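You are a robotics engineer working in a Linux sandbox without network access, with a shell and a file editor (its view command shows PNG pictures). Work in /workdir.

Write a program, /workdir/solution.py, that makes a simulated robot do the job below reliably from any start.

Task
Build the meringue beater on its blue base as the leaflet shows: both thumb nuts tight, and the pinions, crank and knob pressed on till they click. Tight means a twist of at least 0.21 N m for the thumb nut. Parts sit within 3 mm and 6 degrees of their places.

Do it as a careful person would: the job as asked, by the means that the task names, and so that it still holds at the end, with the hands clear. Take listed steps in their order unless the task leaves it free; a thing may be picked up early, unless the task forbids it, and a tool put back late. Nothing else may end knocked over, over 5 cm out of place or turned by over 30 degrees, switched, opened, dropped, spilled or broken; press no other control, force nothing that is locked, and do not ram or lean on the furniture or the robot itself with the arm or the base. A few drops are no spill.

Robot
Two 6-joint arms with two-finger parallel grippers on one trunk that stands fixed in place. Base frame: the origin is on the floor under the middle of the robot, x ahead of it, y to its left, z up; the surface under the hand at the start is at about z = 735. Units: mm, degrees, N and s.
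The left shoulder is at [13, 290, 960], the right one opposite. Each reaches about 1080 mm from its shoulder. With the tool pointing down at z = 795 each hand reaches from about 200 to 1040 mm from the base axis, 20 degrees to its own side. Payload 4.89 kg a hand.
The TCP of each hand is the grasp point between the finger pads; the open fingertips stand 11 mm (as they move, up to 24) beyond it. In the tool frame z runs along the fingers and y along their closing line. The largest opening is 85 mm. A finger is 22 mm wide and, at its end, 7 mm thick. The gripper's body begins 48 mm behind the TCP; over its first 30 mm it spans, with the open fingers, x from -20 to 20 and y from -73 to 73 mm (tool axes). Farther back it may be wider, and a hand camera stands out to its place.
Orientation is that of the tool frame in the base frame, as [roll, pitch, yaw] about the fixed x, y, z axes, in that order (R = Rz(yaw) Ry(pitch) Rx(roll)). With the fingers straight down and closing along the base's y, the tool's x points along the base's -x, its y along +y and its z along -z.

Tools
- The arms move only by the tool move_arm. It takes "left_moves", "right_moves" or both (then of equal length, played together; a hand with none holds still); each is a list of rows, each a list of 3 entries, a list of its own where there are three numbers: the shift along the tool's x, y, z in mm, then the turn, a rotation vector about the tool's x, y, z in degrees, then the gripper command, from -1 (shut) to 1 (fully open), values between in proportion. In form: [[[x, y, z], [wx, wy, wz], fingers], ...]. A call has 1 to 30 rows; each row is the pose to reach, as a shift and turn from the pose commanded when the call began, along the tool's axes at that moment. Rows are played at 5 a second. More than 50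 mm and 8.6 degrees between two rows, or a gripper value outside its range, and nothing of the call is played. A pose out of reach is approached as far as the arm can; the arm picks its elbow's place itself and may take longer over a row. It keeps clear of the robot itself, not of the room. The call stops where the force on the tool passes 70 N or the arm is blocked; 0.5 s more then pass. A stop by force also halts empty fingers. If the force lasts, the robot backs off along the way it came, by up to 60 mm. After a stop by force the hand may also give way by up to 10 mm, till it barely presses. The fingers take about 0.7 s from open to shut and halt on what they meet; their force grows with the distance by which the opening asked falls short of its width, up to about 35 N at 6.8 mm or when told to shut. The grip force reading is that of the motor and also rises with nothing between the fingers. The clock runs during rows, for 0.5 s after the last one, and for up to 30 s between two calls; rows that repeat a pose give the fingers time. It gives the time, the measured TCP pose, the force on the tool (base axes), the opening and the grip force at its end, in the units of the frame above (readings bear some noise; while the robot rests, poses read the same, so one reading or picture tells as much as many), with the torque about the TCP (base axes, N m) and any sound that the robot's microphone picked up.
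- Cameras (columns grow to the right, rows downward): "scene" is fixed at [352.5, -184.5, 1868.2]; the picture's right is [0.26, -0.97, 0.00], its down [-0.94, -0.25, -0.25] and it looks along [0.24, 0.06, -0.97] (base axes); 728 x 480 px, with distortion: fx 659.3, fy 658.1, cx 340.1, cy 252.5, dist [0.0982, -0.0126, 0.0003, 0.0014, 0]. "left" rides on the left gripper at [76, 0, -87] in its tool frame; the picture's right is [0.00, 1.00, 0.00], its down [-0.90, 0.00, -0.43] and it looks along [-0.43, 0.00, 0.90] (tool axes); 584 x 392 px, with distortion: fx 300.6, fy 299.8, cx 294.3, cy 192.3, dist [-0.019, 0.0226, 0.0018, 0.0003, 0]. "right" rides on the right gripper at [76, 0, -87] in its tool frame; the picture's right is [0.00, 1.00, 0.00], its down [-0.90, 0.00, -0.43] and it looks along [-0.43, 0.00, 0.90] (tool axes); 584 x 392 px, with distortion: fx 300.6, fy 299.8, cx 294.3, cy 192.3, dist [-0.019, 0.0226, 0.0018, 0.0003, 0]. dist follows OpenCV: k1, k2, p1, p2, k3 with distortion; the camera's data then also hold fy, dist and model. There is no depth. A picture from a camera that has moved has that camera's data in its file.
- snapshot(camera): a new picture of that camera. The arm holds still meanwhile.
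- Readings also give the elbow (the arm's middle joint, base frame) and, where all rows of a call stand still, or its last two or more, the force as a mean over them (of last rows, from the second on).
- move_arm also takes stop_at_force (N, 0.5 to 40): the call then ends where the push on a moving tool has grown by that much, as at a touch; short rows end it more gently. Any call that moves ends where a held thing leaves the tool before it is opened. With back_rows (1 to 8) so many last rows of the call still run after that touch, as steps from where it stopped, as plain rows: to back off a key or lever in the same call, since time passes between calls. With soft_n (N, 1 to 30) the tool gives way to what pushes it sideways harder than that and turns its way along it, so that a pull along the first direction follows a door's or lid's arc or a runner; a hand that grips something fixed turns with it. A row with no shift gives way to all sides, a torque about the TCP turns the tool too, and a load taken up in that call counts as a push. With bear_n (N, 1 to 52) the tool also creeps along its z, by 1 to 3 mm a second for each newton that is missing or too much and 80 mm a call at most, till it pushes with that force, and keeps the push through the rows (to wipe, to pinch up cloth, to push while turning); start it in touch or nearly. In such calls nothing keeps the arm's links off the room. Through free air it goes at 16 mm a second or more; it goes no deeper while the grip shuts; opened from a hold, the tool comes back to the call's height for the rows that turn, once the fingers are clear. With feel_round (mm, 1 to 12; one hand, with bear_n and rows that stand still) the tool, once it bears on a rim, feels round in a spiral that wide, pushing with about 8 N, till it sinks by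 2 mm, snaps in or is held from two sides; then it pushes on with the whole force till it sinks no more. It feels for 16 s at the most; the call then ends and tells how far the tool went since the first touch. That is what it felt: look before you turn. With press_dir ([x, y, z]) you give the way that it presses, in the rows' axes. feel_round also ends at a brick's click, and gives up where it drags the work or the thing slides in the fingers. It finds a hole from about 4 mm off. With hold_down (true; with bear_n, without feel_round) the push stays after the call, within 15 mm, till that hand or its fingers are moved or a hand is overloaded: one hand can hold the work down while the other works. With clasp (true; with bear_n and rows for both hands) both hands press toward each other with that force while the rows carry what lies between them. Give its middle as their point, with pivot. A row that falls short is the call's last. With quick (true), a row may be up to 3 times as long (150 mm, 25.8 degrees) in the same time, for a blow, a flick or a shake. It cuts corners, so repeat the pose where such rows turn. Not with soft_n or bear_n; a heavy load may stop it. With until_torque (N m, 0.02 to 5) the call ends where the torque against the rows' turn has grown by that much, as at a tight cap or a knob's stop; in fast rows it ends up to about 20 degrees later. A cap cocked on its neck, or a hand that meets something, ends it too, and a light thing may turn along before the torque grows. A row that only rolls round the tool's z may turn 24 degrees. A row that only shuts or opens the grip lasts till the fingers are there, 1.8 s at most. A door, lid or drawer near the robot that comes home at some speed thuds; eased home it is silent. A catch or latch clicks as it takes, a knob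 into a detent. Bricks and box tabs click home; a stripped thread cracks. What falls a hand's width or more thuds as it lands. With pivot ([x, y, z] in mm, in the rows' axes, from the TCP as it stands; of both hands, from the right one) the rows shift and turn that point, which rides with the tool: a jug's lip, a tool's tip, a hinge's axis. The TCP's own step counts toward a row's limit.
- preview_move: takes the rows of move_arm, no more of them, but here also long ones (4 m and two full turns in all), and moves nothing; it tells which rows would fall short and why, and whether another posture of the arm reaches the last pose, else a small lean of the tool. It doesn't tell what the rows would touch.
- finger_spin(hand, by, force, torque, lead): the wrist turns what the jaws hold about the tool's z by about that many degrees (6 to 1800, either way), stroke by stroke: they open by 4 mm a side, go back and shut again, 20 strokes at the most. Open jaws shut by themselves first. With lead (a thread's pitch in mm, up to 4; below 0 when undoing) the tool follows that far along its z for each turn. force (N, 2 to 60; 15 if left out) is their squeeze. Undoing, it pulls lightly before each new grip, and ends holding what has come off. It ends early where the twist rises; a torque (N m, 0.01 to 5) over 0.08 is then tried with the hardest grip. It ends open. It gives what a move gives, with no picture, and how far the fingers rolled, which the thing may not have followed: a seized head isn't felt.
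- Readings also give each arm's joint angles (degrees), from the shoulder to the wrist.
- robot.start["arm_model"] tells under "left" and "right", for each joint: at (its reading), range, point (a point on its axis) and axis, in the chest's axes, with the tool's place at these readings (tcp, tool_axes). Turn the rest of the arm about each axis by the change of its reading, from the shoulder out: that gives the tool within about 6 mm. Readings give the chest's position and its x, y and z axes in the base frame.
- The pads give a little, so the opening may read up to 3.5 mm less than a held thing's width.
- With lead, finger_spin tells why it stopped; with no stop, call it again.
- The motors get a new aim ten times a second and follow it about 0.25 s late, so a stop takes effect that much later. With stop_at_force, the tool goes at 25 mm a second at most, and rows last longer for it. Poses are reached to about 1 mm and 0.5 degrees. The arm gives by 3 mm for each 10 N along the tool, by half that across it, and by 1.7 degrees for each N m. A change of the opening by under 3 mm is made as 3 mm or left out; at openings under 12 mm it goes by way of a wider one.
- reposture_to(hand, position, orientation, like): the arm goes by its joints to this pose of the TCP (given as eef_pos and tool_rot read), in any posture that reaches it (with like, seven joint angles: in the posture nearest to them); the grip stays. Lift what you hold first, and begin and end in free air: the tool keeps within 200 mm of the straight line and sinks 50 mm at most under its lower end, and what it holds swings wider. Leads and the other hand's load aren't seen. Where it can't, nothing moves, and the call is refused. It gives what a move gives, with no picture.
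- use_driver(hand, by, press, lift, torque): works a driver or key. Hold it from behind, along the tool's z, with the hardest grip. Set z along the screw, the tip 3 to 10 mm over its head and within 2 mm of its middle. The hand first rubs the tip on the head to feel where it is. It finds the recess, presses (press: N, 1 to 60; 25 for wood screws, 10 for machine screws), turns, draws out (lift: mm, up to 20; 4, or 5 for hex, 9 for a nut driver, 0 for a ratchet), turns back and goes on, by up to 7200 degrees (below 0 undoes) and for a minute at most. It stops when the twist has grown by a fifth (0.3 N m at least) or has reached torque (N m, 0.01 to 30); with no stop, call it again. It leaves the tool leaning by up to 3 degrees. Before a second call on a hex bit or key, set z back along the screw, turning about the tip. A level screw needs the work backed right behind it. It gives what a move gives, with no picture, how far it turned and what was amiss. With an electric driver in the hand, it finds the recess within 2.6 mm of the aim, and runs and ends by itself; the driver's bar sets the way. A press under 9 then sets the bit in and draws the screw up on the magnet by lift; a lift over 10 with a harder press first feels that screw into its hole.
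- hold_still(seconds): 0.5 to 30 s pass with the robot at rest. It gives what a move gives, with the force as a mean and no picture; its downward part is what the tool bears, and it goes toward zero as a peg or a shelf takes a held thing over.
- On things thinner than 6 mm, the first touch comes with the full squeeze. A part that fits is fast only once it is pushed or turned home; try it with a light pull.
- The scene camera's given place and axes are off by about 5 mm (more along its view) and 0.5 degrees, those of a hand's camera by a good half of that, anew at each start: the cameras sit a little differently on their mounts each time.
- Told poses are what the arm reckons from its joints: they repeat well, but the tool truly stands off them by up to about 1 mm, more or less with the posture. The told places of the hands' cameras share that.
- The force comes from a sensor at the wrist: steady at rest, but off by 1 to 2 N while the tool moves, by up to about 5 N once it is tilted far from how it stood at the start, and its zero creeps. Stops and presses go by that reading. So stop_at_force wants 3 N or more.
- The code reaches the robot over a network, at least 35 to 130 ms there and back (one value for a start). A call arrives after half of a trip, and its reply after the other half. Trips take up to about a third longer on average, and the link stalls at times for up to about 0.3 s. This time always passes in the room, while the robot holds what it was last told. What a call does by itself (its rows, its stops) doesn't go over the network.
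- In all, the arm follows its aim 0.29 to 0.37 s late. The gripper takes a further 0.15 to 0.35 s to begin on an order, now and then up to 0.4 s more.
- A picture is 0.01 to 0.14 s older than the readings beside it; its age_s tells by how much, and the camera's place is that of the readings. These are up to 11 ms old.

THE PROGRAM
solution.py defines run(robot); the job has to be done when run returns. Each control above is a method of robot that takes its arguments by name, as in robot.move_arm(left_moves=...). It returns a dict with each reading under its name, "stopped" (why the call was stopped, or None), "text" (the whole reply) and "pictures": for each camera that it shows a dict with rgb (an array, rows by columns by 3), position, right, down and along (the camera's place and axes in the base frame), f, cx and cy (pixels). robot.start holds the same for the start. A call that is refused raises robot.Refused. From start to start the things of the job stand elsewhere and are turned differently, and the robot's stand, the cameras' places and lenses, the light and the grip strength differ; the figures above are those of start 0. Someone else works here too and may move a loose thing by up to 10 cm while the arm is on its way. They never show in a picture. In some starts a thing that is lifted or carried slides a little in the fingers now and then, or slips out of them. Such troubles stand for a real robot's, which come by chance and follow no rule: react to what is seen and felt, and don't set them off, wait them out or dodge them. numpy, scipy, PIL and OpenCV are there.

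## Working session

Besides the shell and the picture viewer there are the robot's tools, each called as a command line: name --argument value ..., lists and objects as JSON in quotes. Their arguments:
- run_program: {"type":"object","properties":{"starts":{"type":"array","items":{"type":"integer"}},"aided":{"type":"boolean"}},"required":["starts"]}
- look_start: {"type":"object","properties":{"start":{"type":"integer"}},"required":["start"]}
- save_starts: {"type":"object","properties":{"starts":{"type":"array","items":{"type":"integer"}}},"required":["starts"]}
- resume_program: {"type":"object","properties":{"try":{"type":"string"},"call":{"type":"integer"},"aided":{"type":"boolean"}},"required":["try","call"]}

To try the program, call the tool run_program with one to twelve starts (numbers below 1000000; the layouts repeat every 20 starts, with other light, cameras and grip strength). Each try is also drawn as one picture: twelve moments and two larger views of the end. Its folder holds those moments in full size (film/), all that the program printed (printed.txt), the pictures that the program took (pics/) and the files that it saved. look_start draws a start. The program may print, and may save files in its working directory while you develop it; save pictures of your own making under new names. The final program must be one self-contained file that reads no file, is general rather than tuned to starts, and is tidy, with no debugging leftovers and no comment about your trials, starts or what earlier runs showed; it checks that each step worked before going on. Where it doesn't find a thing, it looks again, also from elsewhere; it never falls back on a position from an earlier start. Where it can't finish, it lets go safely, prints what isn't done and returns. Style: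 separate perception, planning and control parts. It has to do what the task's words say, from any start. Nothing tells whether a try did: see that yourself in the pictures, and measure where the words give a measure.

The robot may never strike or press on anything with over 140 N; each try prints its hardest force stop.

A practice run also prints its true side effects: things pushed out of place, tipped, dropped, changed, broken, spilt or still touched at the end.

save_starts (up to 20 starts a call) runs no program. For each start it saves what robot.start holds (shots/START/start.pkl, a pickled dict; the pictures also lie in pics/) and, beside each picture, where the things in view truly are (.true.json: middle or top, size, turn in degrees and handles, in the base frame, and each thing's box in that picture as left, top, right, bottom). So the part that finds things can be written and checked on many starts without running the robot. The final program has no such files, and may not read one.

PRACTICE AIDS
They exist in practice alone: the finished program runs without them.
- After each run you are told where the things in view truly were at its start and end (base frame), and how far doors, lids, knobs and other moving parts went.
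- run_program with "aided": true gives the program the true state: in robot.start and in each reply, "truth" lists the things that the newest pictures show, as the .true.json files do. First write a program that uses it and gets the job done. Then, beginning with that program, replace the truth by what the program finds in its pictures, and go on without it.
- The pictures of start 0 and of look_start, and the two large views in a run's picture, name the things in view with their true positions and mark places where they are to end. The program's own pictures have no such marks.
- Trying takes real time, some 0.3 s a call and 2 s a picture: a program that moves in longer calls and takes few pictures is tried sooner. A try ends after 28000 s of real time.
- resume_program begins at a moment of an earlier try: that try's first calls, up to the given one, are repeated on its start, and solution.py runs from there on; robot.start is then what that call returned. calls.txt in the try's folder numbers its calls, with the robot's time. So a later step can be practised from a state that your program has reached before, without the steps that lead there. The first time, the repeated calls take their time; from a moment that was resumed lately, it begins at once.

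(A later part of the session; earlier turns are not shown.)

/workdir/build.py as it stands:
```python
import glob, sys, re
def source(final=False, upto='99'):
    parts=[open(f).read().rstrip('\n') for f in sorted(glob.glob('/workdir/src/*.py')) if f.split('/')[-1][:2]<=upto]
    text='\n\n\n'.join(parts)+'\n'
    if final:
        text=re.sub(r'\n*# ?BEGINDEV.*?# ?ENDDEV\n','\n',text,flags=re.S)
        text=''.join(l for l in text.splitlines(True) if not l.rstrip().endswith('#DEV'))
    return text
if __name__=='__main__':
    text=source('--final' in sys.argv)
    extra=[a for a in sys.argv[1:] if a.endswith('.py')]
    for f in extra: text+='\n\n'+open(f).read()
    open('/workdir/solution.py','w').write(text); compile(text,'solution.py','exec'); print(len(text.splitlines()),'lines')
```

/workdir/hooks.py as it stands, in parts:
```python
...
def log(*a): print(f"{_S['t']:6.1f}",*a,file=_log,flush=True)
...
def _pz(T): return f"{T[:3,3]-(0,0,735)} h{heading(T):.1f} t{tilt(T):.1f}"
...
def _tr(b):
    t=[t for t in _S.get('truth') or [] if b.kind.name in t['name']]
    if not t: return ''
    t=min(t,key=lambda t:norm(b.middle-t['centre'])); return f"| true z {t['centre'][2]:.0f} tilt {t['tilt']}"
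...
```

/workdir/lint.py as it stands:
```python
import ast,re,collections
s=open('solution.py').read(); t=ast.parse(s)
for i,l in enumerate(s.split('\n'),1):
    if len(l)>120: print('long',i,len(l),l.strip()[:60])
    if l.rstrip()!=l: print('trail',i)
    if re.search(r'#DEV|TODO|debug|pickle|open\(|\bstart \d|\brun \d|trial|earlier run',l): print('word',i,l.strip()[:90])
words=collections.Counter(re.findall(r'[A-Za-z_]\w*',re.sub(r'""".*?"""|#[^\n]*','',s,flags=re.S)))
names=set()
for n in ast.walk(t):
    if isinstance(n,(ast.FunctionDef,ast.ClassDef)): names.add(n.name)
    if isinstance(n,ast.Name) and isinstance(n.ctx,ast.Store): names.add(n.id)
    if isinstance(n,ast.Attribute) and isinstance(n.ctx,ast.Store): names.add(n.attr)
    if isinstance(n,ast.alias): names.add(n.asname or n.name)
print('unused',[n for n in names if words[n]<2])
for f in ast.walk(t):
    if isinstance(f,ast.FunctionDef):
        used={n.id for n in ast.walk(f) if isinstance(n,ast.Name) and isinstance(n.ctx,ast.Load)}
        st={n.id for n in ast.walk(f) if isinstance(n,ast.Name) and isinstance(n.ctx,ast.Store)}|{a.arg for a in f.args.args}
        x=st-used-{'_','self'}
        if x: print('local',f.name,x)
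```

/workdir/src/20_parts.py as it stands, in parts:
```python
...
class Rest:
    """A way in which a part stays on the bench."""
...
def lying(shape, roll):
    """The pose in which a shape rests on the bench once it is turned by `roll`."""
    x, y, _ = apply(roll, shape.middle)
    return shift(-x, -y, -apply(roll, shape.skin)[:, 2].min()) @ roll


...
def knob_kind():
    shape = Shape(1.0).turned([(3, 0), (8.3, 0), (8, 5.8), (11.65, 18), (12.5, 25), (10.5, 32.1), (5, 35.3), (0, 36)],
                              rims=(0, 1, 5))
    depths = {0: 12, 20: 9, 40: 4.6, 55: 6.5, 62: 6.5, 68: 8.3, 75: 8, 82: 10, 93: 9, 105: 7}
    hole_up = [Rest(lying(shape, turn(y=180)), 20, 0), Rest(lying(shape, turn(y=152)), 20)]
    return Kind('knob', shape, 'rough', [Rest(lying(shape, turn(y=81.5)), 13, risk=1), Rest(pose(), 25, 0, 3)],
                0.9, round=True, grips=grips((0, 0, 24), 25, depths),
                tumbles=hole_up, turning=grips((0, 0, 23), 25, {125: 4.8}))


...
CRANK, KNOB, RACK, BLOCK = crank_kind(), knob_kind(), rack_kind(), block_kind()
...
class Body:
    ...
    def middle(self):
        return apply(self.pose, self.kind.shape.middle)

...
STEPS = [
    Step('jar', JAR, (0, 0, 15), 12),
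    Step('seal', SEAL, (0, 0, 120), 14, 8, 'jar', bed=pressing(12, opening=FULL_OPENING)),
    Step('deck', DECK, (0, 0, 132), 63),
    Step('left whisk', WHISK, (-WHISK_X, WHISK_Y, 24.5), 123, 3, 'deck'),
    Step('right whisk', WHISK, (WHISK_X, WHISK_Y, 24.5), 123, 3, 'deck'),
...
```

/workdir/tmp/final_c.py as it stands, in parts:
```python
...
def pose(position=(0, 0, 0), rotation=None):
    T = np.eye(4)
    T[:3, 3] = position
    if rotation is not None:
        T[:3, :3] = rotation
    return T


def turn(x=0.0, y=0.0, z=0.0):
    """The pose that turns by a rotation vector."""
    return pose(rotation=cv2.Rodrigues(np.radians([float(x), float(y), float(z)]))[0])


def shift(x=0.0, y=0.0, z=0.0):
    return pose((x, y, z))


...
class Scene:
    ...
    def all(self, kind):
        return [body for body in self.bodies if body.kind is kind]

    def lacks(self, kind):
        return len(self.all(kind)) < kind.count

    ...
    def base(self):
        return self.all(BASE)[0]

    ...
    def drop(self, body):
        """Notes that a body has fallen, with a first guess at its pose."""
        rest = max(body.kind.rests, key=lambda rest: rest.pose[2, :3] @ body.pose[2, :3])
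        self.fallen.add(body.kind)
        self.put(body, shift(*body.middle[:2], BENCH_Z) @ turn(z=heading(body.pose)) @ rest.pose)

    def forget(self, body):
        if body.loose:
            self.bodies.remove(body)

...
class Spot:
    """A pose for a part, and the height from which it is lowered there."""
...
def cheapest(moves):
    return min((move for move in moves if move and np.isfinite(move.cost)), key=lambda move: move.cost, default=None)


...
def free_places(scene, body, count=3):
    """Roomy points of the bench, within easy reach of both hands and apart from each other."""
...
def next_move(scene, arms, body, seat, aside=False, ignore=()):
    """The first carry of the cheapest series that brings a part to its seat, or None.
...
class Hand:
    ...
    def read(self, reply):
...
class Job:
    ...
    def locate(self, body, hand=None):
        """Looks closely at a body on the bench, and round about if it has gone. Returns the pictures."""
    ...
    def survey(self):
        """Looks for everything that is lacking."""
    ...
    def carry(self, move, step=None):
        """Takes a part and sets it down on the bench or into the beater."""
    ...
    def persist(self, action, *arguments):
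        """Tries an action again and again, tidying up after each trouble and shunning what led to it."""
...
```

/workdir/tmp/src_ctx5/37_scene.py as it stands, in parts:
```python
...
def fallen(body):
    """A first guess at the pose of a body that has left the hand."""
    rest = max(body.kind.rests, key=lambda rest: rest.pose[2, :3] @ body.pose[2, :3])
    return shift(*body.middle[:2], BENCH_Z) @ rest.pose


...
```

```bash
cd /workdir && python3 - <<'E'
p='src/20_parts.py'; s=open(p).read()
s=s.replace("Rest(lying(shape, turn(y=180)), 20, 0), Rest(lying(shape, turn(y=152)), 20)]","Rest(lying(shape, turn(y=180)), 20, 0, 3), Rest(lying(shape, turn(y=152)), 20)]")
s=s.replace("{125: 4.8}","{125: 4.8, 165: 8.5}")
open(p,'w').write(s)
E
(python3 t5.py knob 4 0 & python3 t5.py knob 5 6 & python3 t5.py knob 14 11 & wait) 2>&1 | head -c 3000
cat > holeup.py <<'E'
def _build(j):
    j.persist(j.take_stock); sc=j.scene
    first=int(abs(sc.all(KNOB)[0].middle[1]))%2
    for rest in (KNOB.tumbles[first],KNOB.tumbles[1-first]):
        def stand():
            for _ in range(4):
                if sc.lacks(KNOB): j.survey()
                b=sc.all(KNOB)[0]; sc.fallen.add(KNOB); keep=KNOB.grips; KNOB.grips=keep+KNOB.turning
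                spots=[Spot(shift(*place)@turn(z=a)@rest.pose) for place in free_places(sc,b)[:1] for a in ((0,) if rest.period==0 else (40,220))]
                m=cheapest(next_move(sc,j.arms,b,s) for s in spots); KNOB.grips=keep
                j.carry(m)
                if m.spot in spots: return b
        b=j.persist(stand)
        log('STOOD',_pz(b.pose)); sc.drop(b)
        if first: sc.forget(b)
        def back():
            if sc.lacks(KNOB): j.survey()
            b=sc.all(KNOB)[0]; j.locate(b)
            for _ in range(4):
                st=STEPS[-1]; m=next_move(sc,j.arms,b,Spot(sc.base.pose@shift(*st.seat),st.rise,seat=True))
                if m.spot.seat: j.locate(b); log('READY',_pz(b.pose),_tr(b)); print('READY',_pz(b.pose),_tr(b)); return
                j.carry(m)
        j.persist(back)
Job.build=_build
E
python3 build.py hooks.py holeup.py
```

```text
14 knob t0 at 448,142 gap 153  L0c5>seat 3s
4 knob t0 at 506,-278 gap 18  R0c5>seat 3s
5 knob t0 at 680,169 gap 105  R0c5>seat 3s
5 knob t180 at 824,168 gap 8  NONE 2s
14 knob t180 at 823,-160 gap 41  R125c26>t82 L40c10>seat 31s
5 knob t152 at 413,-24 gap 306  L125c24>t82 R40c10>seat 27s
6 knob t0 at 518,-350 gap 124  R0c5>seat 2s
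4 knob t180 at 470,-303 gap 56  R125c26>t82 L40c11>seat 34s
6 knob t180 at 612,182 gap 131  L125c25>t82 R40c10>seat 31s
6 knob t152 at 762,-164 gap 11  R125c27>t82 L40c10>seat 31s
4 knob t152 at 813,210 gap 26  L125c53>t180 L125c25>t82 R40c10>seat 65s
0 knob t0 at 780,181 gap 36  L0c6>seat 2s
14 knob t152 at 730,111 gap 62  R165c39>t180 L125c26>t82 L40c11>seat 75s
11 knob t0 at 604,42 gap 178  R0c6>seat 2s
0 knob t180 at 517,8 gap 85  L125c25>t82 R40c10>seat 19s
11 knob t180 at 610,5 gap 166  L125c25>t82 L40c11>seat 29s
0 knob t152 at 527,179 gap 118  R125c23>t82 L40c10>seat 20s
11 knob t152 at 483,8 gap 292  R125c23>t82 L40c11>seat 17s
2774 lines
```

run_program --starts '[344,345,346,347]' --aided true

```text
start 344: the program ran to its end; ended at 469 s after 163 calls; force stops 0; side effects: none; picture: runs/045_start344/film.png
truly, at the start (base frame, mm): beater base middle [700.0, -33.0, 829.0], turned -91.0 degrees; beater jar middle [513.0, 371.0, 791.0], turned 79.0 degrees; jar seal middle [679.0, 190.0, 741.0], turned -88.0 degrees; gear deck middle [737.0, -310.0, 752.0], turned -85.0 degrees; beater whisk middle [490.0, 217.0, 805.0], turned 7.0 degrees; beater whisk middle [695.0, 372.0, 805.0], turned -41.0 degrees; red drive gear middle [447.0, -35.0, 763.0], turned 51.0 degrees; gear bridge middle [615.0, -298.0, 754.0], turned -84.0 degrees; brass pinion middle [461.0, -156.0, 743.0], turned 165.0 degrees; brass pinion middle [531.0, 143.0, 743.0], turned -9.0 degrees; thumb nut middle [420.0, -211.0, 743.0], turned -52.0 degrees; thumb nut middle [462.0, -336.0, 743.0], turned 21.0 degrees; beater crank middle [570.0, -51.0, 744.0], turned 33.0 degrees; wooden crank knob middle [568.0, 23.0, 746.0], turned -5.0 degrees; whisk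 rack middle [755.0, 340.0, 800.0], turned -83.0 degrees; bridge rest middle [610.0, -299.0, 743.0], turned -84.0 degrees
truly, at the end (base frame, mm): beater base middle [700.0, -33.0, 829.0], turned -91.0 degrees; beater jar middle [513.0, 371.0, 791.0], turned 79.0 degrees; jar seal middle [679.0, 190.0, 741.0], turned -88.0 degrees; gear deck middle [737.0, -310.0, 752.0], turned -85.0 degrees; beater whisk middle [490.0, 217.0, 805.0], turned 7.0 degrees; beater whisk middle [695.0, 372.0, 805.0], turned -41.0 degrees; red drive gear middle [447.0, -35.0, 763.0], turned 51.0 degrees; gear bridge middle [615.0, -298.0, 754.0], turned -84.0 degrees; brass pinion middle [461.0, -156.0, 743.0], turned 165.0 degrees; brass pinion middle [531.0, 143.0, 743.0], turned -9.0 degrees; thumb nut middle [420.0, -211.0, 743.0], turned -52.0 degrees; thumb nut middle [462.0, -336.0, 743.0], turned 21.0 degrees; beater crank middle [570.0, -51.0, 744.0], turned 33.0 degrees; wooden crank knob middle [541.0, 40.0, 746.0], turned -64.0 degrees
READY [ 358.4 -102.2    9.1] h-91.1 t81.5 | true z 746 tilt 80
READY [540.5  21.9   9. ] h86.8 t81.5 | true z 746 tilt 80
Not done: jar, seal, deck, left whisk, right whisk, left pinion, right pinion, drive gear, bridge, left thumb nut, right thumb nut, crank, knob.
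sim 469s cpu 155s pics 38

start 345: the program ran to its end; ended at 488 s after 174 calls; force stops 0; side effects: none; picture: runs/045_start345/film.png
truly, at the start (base frame, mm): beater base middle [806.0, -86.0, 829.0], turned -83.0 degrees; beater jar middle [647.0, 317.0, 791.0], turned 111.0 degrees; jar seal middle [835.0, 111.0, 741.0], turned -99.0 degrees; gear deck middle [888.0, -359.0, 752.0], turned -84.0 degrees; beater whisk middle [710.0, 170.0, 805.0], turned -161.0 degrees; beater whisk middle [878.0, 35.0, 759.0], turned 52.0 degrees; red drive gear middle [516.0, -167.0, 763.0], turned 131.0 degrees; gear bridge middle [781.0, -340.0, 754.0], turned -90.0 degrees; brass pinion middle [694.0, -72.0, 743.0], turned -25.0 degrees; brass pinion middle [607.0, -138.0, 743.0], turned 130.0 degrees; thumb nut middle [648.0, -388.0, 743.0], turned 168.0 degrees; thumb nut middle [580.0, -39.0, 743.0], turned 38.0 degrees; beater crank middle [575.0, -287.0, 744.0], turned 88.0 degrees; wooden crank knob middle [670.0, 92.0, 746.0], turned 74.0 degrees; gear block middle [687.0, -275.0, 744.0], turned -90.0 degrees; whisk rack middle [835.0, 255.0, 800.0], turned -90.0 degrees
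truly, at the end (base frame, mm): beater base middle [806.0, -86.0, 829.0], turned -83.0 degrees; beater jar middle [647.0, 317.0, 791.0], turned 111.0 degrees; jar seal middle [835.0, 111.0, 741.0], turned -99.0 degrees; gear deck middle [888.0, -359.0, 752.0], turned -84.0 degrees; beater whisk middle [710.0, 170.0, 805.0], turned -161.0 degrees; beater whisk middle [878.0, 35.0, 759.0], turned 52.0 degrees; red drive gear middle [516.0, -167.0, 763.0], turned 131.0 degrees; gear bridge middle [781.0, -340.0, 754.0], turned -90.0 degrees; brass pinion middle [694.0, -72.0, 743.0], turned -25.0 degrees; brass pinion middle [607.0, -138.0, 743.0], turned 130.0 degrees; thumb nut middle [648.0, -388.0, 743.0], turned 168.0 degrees; thumb nut middle [580.0, -39.0, 743.0], turned 38.0 degrees; beater crank middle [575.0, -287.0, 744.0], turned 88.0 degrees; wooden crank knob middle [519.0, 60.0, 746.0], turned -19.0 degrees
READY [519.   77.9   8.9] h-92.6 t81.5 | true z 746 tilt 80
READY [519.4  42.9   9.1] h90.6 t81.5 | true z 746 tilt 80
Not done: jar, seal, deck, left whisk, right whisk, left pinion, right pinion, drive gear, bridge, left thumb nut, right thumb nut, crank, knob.
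sim 488s cpu 132s pics 40

start 346: the program ran to its end; ended at 343 s after 115 calls; force stops 0; side effects: none; picture: runs/045_start346/film.png
truly, at the start (base frame, mm): beater base middle [768.0, -48.0, 829.0], turned -144.0 degrees; beater jar middle [700.0, 138.0, 791.0], turned -90.0 degrees; jar seal middle [840.0, 151.0, 741.0], turned -96.0 degrees; gear deck middle [840.0, -285.0, 752.0], turned -90.0 degrees; beater whisk middle [697.0, 286.0, 805.0], turned -106.0 degrees; beater whisk middle [708.0, 385.0, 805.0], turned 117.0 degrees; red drive gear middle [519.0, -230.0, 763.0], turned 137.0 degrees; gear bridge middle [731.0, -290.0, 754.0], turned -90.0 degrees; brass pinion middle [583.0, -94.0, 743.0], turned -179.0 degrees; brass pinion middle [637.0, 294.0, 743.0], turned 56.0 degrees; thumb nut middle [512.0, -93.0, 743.0], turned -149.0 degrees; thumb nut middle [529.0, 17.0, 743.0], turned 1.0 degrees; beater crank middle [571.0, -355.0, 744.0], turned 76.0 degrees; wooden crank knob middle [551.0, 180.0, 746.0], turned -138.0 degrees; whisk rack middle [785.0, 305.0, 800.0], turned -90.0 degrees; bridge rest middle [725.0, -290.0, 743.0], turned -90.0 degrees
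truly, at the end (base frame, mm): beater base middle [768.0, -48.0, 829.0], turned -144.0 degrees; beater jar middle [700.0, 138.0, 791.0], turned -90.0 degrees; jar seal middle [840.0, 151.0, 741.0], turned -96.0 degrees; gear deck middle [840.0, -285.0, 752.0], turned -90.0 degrees; beater whisk middle [697.0, 286.0, 805.0], turned -106.0 degrees; beater whisk middle [708.0, 385.0, 805.0], turned 117.0 degrees; red drive gear middle [519.0, -230.0, 763.0], turned 137.0 degrees; gear bridge middle [731.0, -290.0, 754.0], turned -90.0 degrees; brass pinion middle [583.0, -94.0, 743.0], turned -179.0 degrees; brass pinion middle [637.0, 294.0, 743.0], turned 56.0 degrees; thumb nut middle [512.0, -93.0, 743.0], turned -149.0 degrees; thumb nut middle [529.0, 17.0, 743.0], turned 1.0 degrees; beater crank middle [571.0, -355.0, 744.0], turned 76.0 degrees; wooden crank knob middle [477.0, 279.0, 746.0], turned -168.0 degrees
READY [442.3  -3.3   8.9] h-86.8 t81.5 | true z 746 tilt 80
READY [477.4 262.1   9. ] h93.0 t81.5 | true z 746 tilt 80
Not done: jar, seal, deck, left whisk, right whisk, left pinion, right pinion, drive gear, bridge, left thumb nut, right thumb nut, crank, knob.
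sim 343s cpu 97s pics 30

start 347: the program ran to its end; ended at 378 s after 132 calls; force stops 0; side effects: none; picture: runs/045_start347/film.png
truly, at the start (base frame, mm): beater base middle [762.0, -101.0, 829.0], turned 170.0 degrees; beater jar middle [454.0, 202.0, 791.0], turned 58.0 degrees; jar seal middle [763.0, 97.0, 741.0], turned -6.0 degrees; gear deck middle [836.0, -299.0, 752.0], turned -86.0 degrees; beater whisk middle [805.0, 375.0, 805.0], turned -165.0 degrees; beater whisk middle [598.0, 8.0, 805.0], turned 146.0 degrees; red drive gear middle [598.0, -400.0, 763.0], turned -153.0 degrees; gear bridge middle [707.0, -349.0, 754.0], turned -88.0 degrees; brass pinion middle [686.0, 195.0, 743.0], turned 157.0 degrees; brass pinion middle [534.0, -252.0, 743.0], turned -104.0 degrees; thumb nut middle [551.0, -173.0, 743.0], turned -75.0 degrees; thumb nut middle [555.0, -121.0, 743.0], turned -63.0 degrees; beater crank middle [603.0, -188.0, 744.0], turned -87.0 degrees; wooden crank knob middle [617.0, 277.0, 746.0], turned 68.0 degrees; bridge rest middle [702.0, -349.0, 743.0], turned -88.0 degrees; gear block middle [637.0, -275.0, 744.0], turned -90.0 degrees
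truly, at the end (base frame, mm): beater base middle [762.0, -101.0, 829.0], turned 170.0 degrees; beater jar middle [454.0, 202.0, 791.0], turned 58.0 degrees; jar seal middle [763.0, 97.0, 741.0], turned -6.0 degrees; gear deck middle [836.0, -299.0, 752.0], turned -86.0 degrees; beater whisk middle [805.0, 375.0, 805.0], turned -165.0 degrees; beater whisk middle [598.0, 8.0, 805.0], turned 146.0 degrees; red drive gear middle [598.0, -400.0, 763.0], turned -153.0 degrees; gear bridge middle [707.0, -349.0, 754.0], turned -88.0 degrees; brass pinion middle [686.0, 195.0, 743.0], turned 157.0 degrees; brass pinion middle [534.0, -252.0, 743.0], turned -104.0 degrees; thumb nut middle [551.0, -173.0, 743.0], turned -75.0 degrees; thumb nut middle [555.0, -121.0, 743.0], turned -63.0 degrees; beater crank middle [603.0, -188.0, 744.0], turned -87.0 degrees; wooden crank knob middle [597.0, 280.0, 746.0], turned -16.0 degrees
READY [484.  -36.3   9.1] h84.8 t81.5 | true z 746 tilt 80
READY [597.5 262.2   8.9] h92.5 t81.5 | true z 746 tilt 80
Not done: jar, seal, deck, left whisk, right whisk, left pinion, right pinion, drive gear, bridge, left thumb nut, right thumb nut, crank, knob.
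sim 378s cpu 98s pics 32
```

```bash
cd /workdir && python3 build.py --final >/dev/null; for d in runs/045_*; do echo "== $d"; grep -E "STOOD|located|CARRY|READY|TROUBLE|ARMPRESS|HEARD" $d/log.txt | cut -c1-115; done | head -c 9000
```

```text
== runs/045_start344
  87.9 CARRY knob R lean 82 cost 18 from [568.4  22.7] to [ 360.  -102.2    8.9] h-90.0 t81.5
 116.4   located knob [586.5  21.2   9.1] h175.2 t81.5 | true z 746 tilt 80
 148.3 CARRY knob L lean 125 cost 8 from [ 360. -120.] to [400. 100.  36.] h180.0 t180.0
 168.3   located knob [ 361.8 -102.5    9.2] h-87.6 t81.5 | true z 746 tilt 80
 200.7 STOOD [400. 100.  36.] h150.0 t180.0
 210.7   located knob [400.6 100.6  36.1] h-179.2 t180.0 | true z 753 tilt 180
 210.7 CARRY knob L lean 125 cost 28 from [400.6 100.6] to [ 360.  -102.2    8.9] h-90.0 t81.5
 237.7   located knob [400.7 100.7  36.1] h-179.4 t180.0 | true z 753 tilt 180
 302.7   located knob [ 358.4 -102.2    9.1] h-91.1 t81.5 | true z 746 tilt 80
 302.7 READY [ 358.4 -102.2    9.1] h-91.1 t81.5 | true z 746 tilt 80
 302.7 CARRY knob L lean 125 cost 6 from [ 358.1 -120. ] to [406.5 105.4  33.5] h40.0 t152.0
 325.1   located knob [ 358.1 -102.5    9.3] h-91.4 t81.5 | true z 746 tilt 80
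 355.9 STOOD [406.5 105.4  33.5] h40.0 t152.0
 372.9   located knob [407.  104.5  33.8] h36.7 t152.0 | true z 753 tilt 152
 372.9 CARRY knob R lean 125 cost 25 from [400.2  99.5] to [540.   22.2   8.9] h90.0 t81.5
 396.2   located knob [407.2 104.9  33.7] h36.0 t152.0 | true z 753 tilt 152
 461.6   located knob [540.5  21.9   9. ] h86.8 t81.5 | true z 746 tilt 80
 461.6 READY [540.5  21.9   9. ] h86.8 t81.5 | true z 746 tilt 80
== runs/045_start345
 105.1 CARRY knob R lean 75 cost 17 from [670.9  92.3] to [520.   77.8   8.9] h-90.0 t81.5
 141.8   located knob [676.2 108.9   9.1] h-105.1 t81.5 | true z 746 tilt 80
 169.9 CARRY knob L lean 125 cost 7 from [520.  60.] to [520.  60.  36.] h180.0 t180.0
 189.5   located knob [521.1  78.5   9. ] h-86.3 t81.5 | true z 746 tilt 80
 222.7 STOOD [520.  60.  36.] h-75.0 t180.0
 239.1   located knob [520.5  60.3  36. ] h-179.2 t180.0 | true z 753 tilt 180
 239.1 CARRY knob L lean 125 cost 25 from [520.5  60.3] to [520.   77.8   8.9] h-90.0 t81.5
 270.8   located knob [520.   60.2  36.1] h-179.4 t180.0 | true z 753 tilt 180
 328.7   located knob [519.   77.9   8.9] h-92.6 t81.5 | true z 746 tilt 80
 328.7 READY [519.   77.9   8.9] h-92.6 t81.5 | true z 746 tilt 80
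 328.7 CARRY knob L lean 125 cost 5 from [518.2  60.1] to [526.5  65.4  33.5] h40.0 t152.0
 353.5   located knob [518.6  77.4   9.2] h-92.5 t81.5 | true z 746 tilt 80
 388.6 STOOD [526.5  65.4  33.5] h23.1 t152.0
 406.0   located knob [524.5  64.5  33.5] h41.4 t152.0 | true z 753 tilt 152
 406.0 CARRY knob R lean 125 cost 23 from [518.2  58.9] to [520.   42.2   8.9] h90.0 t81.5
 428.0   located knob [524.8  64.3  33.7] h41.8 t152.0 | true z 753 tilt 152
 480.9   located knob [519.4  42.9   9.1] h90.6 t81.5 | true z 746 tilt 80
 480.9 READY [519.4  42.9   9.1] h90.6 t81.5 | true z 746 tilt 80
== runs/045_start346
  20.3 CARRY knob L lean 125 cost 6 from [550.4 180.4] to [540. 140.  36.] h180.0 t180.0
  63.1   located knob [537.7 168.2   9. ] h42.5 t81.5 | true z 746 tilt 80
  96.7 STOOD [540. 140.  36.] h-75.0 t180.0
 112.2   located knob [539.9 139.5  36. ] h179.9 t180.0 | true z 753 tilt 180
 112.2 CARRY knob L lean 125 cost 25 from [539.9 139.5] to [440.   -2.2   8.9] h-90.0 t81.5
 141.1   located knob [539.6 139.6  36.1] h-179.5 t180.0 | true z 753 tilt 180
 195.8   located knob [442.3  -3.3   8.9] h-86.8 t81.5 | true z 746 tilt 80
 195.8 READY [442.3  -3.3   8.9] h-86.8 t81.5 | true z 746 tilt 80
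 195.8 CARRY knob L lean 125 cost 6 from [443.3 -21.1] to [546.5 145.4  33.5] h40.0 t152.0
 216.7   located knob [442.2  -2.5   9. ] h-86.6 t81.5 | true z 746 tilt 80
 253.2 STOOD [546.5 145.4  33.5] h23.1 t152.0
 265.6   located knob [549.4 141.9  33.5] h25.7 t152.0 | true z 753 tilt 152
 265.6 CARRY knob L lean 125 cost 22 from [541.7 138.3] to [480.  262.2   8.9] h90.0 t81.5
 289.1   located knob [549.5 142.   33.6] h25.8 t152.0 | true z 753 tilt 152
 334.3   located knob [477.4 262.1   9. ] h93.0 t81.5 | true z 746 tilt 80
 334.3 READY [477.4 262.1   9. ] h93.0 t81.5 | true z 746 tilt 80
== runs/045_start347
  55.7 CARRY knob L lean 125 cost 10 from [617.4 276.5] to [480. -20.  36.] h180.0 t180.0
  75.2   located knob [624.  293.8   8.9] h-111.4 t81.5 | true z 746 tilt 80
 108.6 STOOD [480. -20.  36.] h75.0 t180.0
 125.8   located knob [480.4 -20.4  36.1] h-179.4 t180.0 | true z 753 tilt 180
 125.8 CARRY knob R lean 125 cost 26 from [480.4 -20.4] to [480.  -37.8   8.9] h90.0 t81.5
 151.2   located knob [480.3 -20.3  36.1] h-179.7 t180.0 | true z 753 tilt 180
 207.4   located knob [484.  -36.3   9.1] h84.8 t81.5 | true z 746 tilt 80
 207.4 READY [484.  -36.3   9.1] h84.8 t81.5 | true z 746 tilt 80
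 207.4 CARRY knob R lean 125 cost 5 from [485.6 -18.6] to [486.5 -14.6  33.5] h40.0 t152.0
 232.6   located knob [484.1 -35.9   8.9] h84.9 t81.5 | true z 746 tilt 80
 265.1 STOOD [486.5 -14.6  33.5] h40.0 t152.0
 288.4   located knob [483.3 -11.8  33.7] h52.3 t152.0 | true z 753 tilt 152
 288.4 CARRY knob L lean 125 cost 24 from [478.1 -18.5] to [600.  262.2   8.9] h90.0 t81.5
 323.0   located knob [483.4 -12.1  33.6] h54.1 t152.0 | true z 753 tilt 152
 371.4   located knob [597.5 262.2   8.9] h92.5 t81.5 | true z 746 tilt 80
 371.4 READY [597.5 262.2   8.9] h92.5 t81.5 | true z 746 tilt 80
```

```bash
cd /workdir && python3 build.py --final; python3 lint.py; cp solution.py tmp/final_d.py; rm -rf tmp/src_ctx15; cp -r src tmp/src_ctx15; diff tmp/final_c.py solution.py
```

```text
2672 lines
unused ['__call__']
496a497
>     hole_up = [Rest(lying(shape, turn(y=180)), 20, 0, 3), Rest(lying(shape, turn(y=152)), 20)]
498c499,500
<                 0.9, round=True, grips=grips((0, 0, 24), 25, depths))
---
>                 0.9, round=True, grips=grips((0, 0, 24), 25, depths),
>                 tumbles=hole_up, turning=grips((0, 0, 23), 25, {125: 4.8, 165: 8.5}))
```

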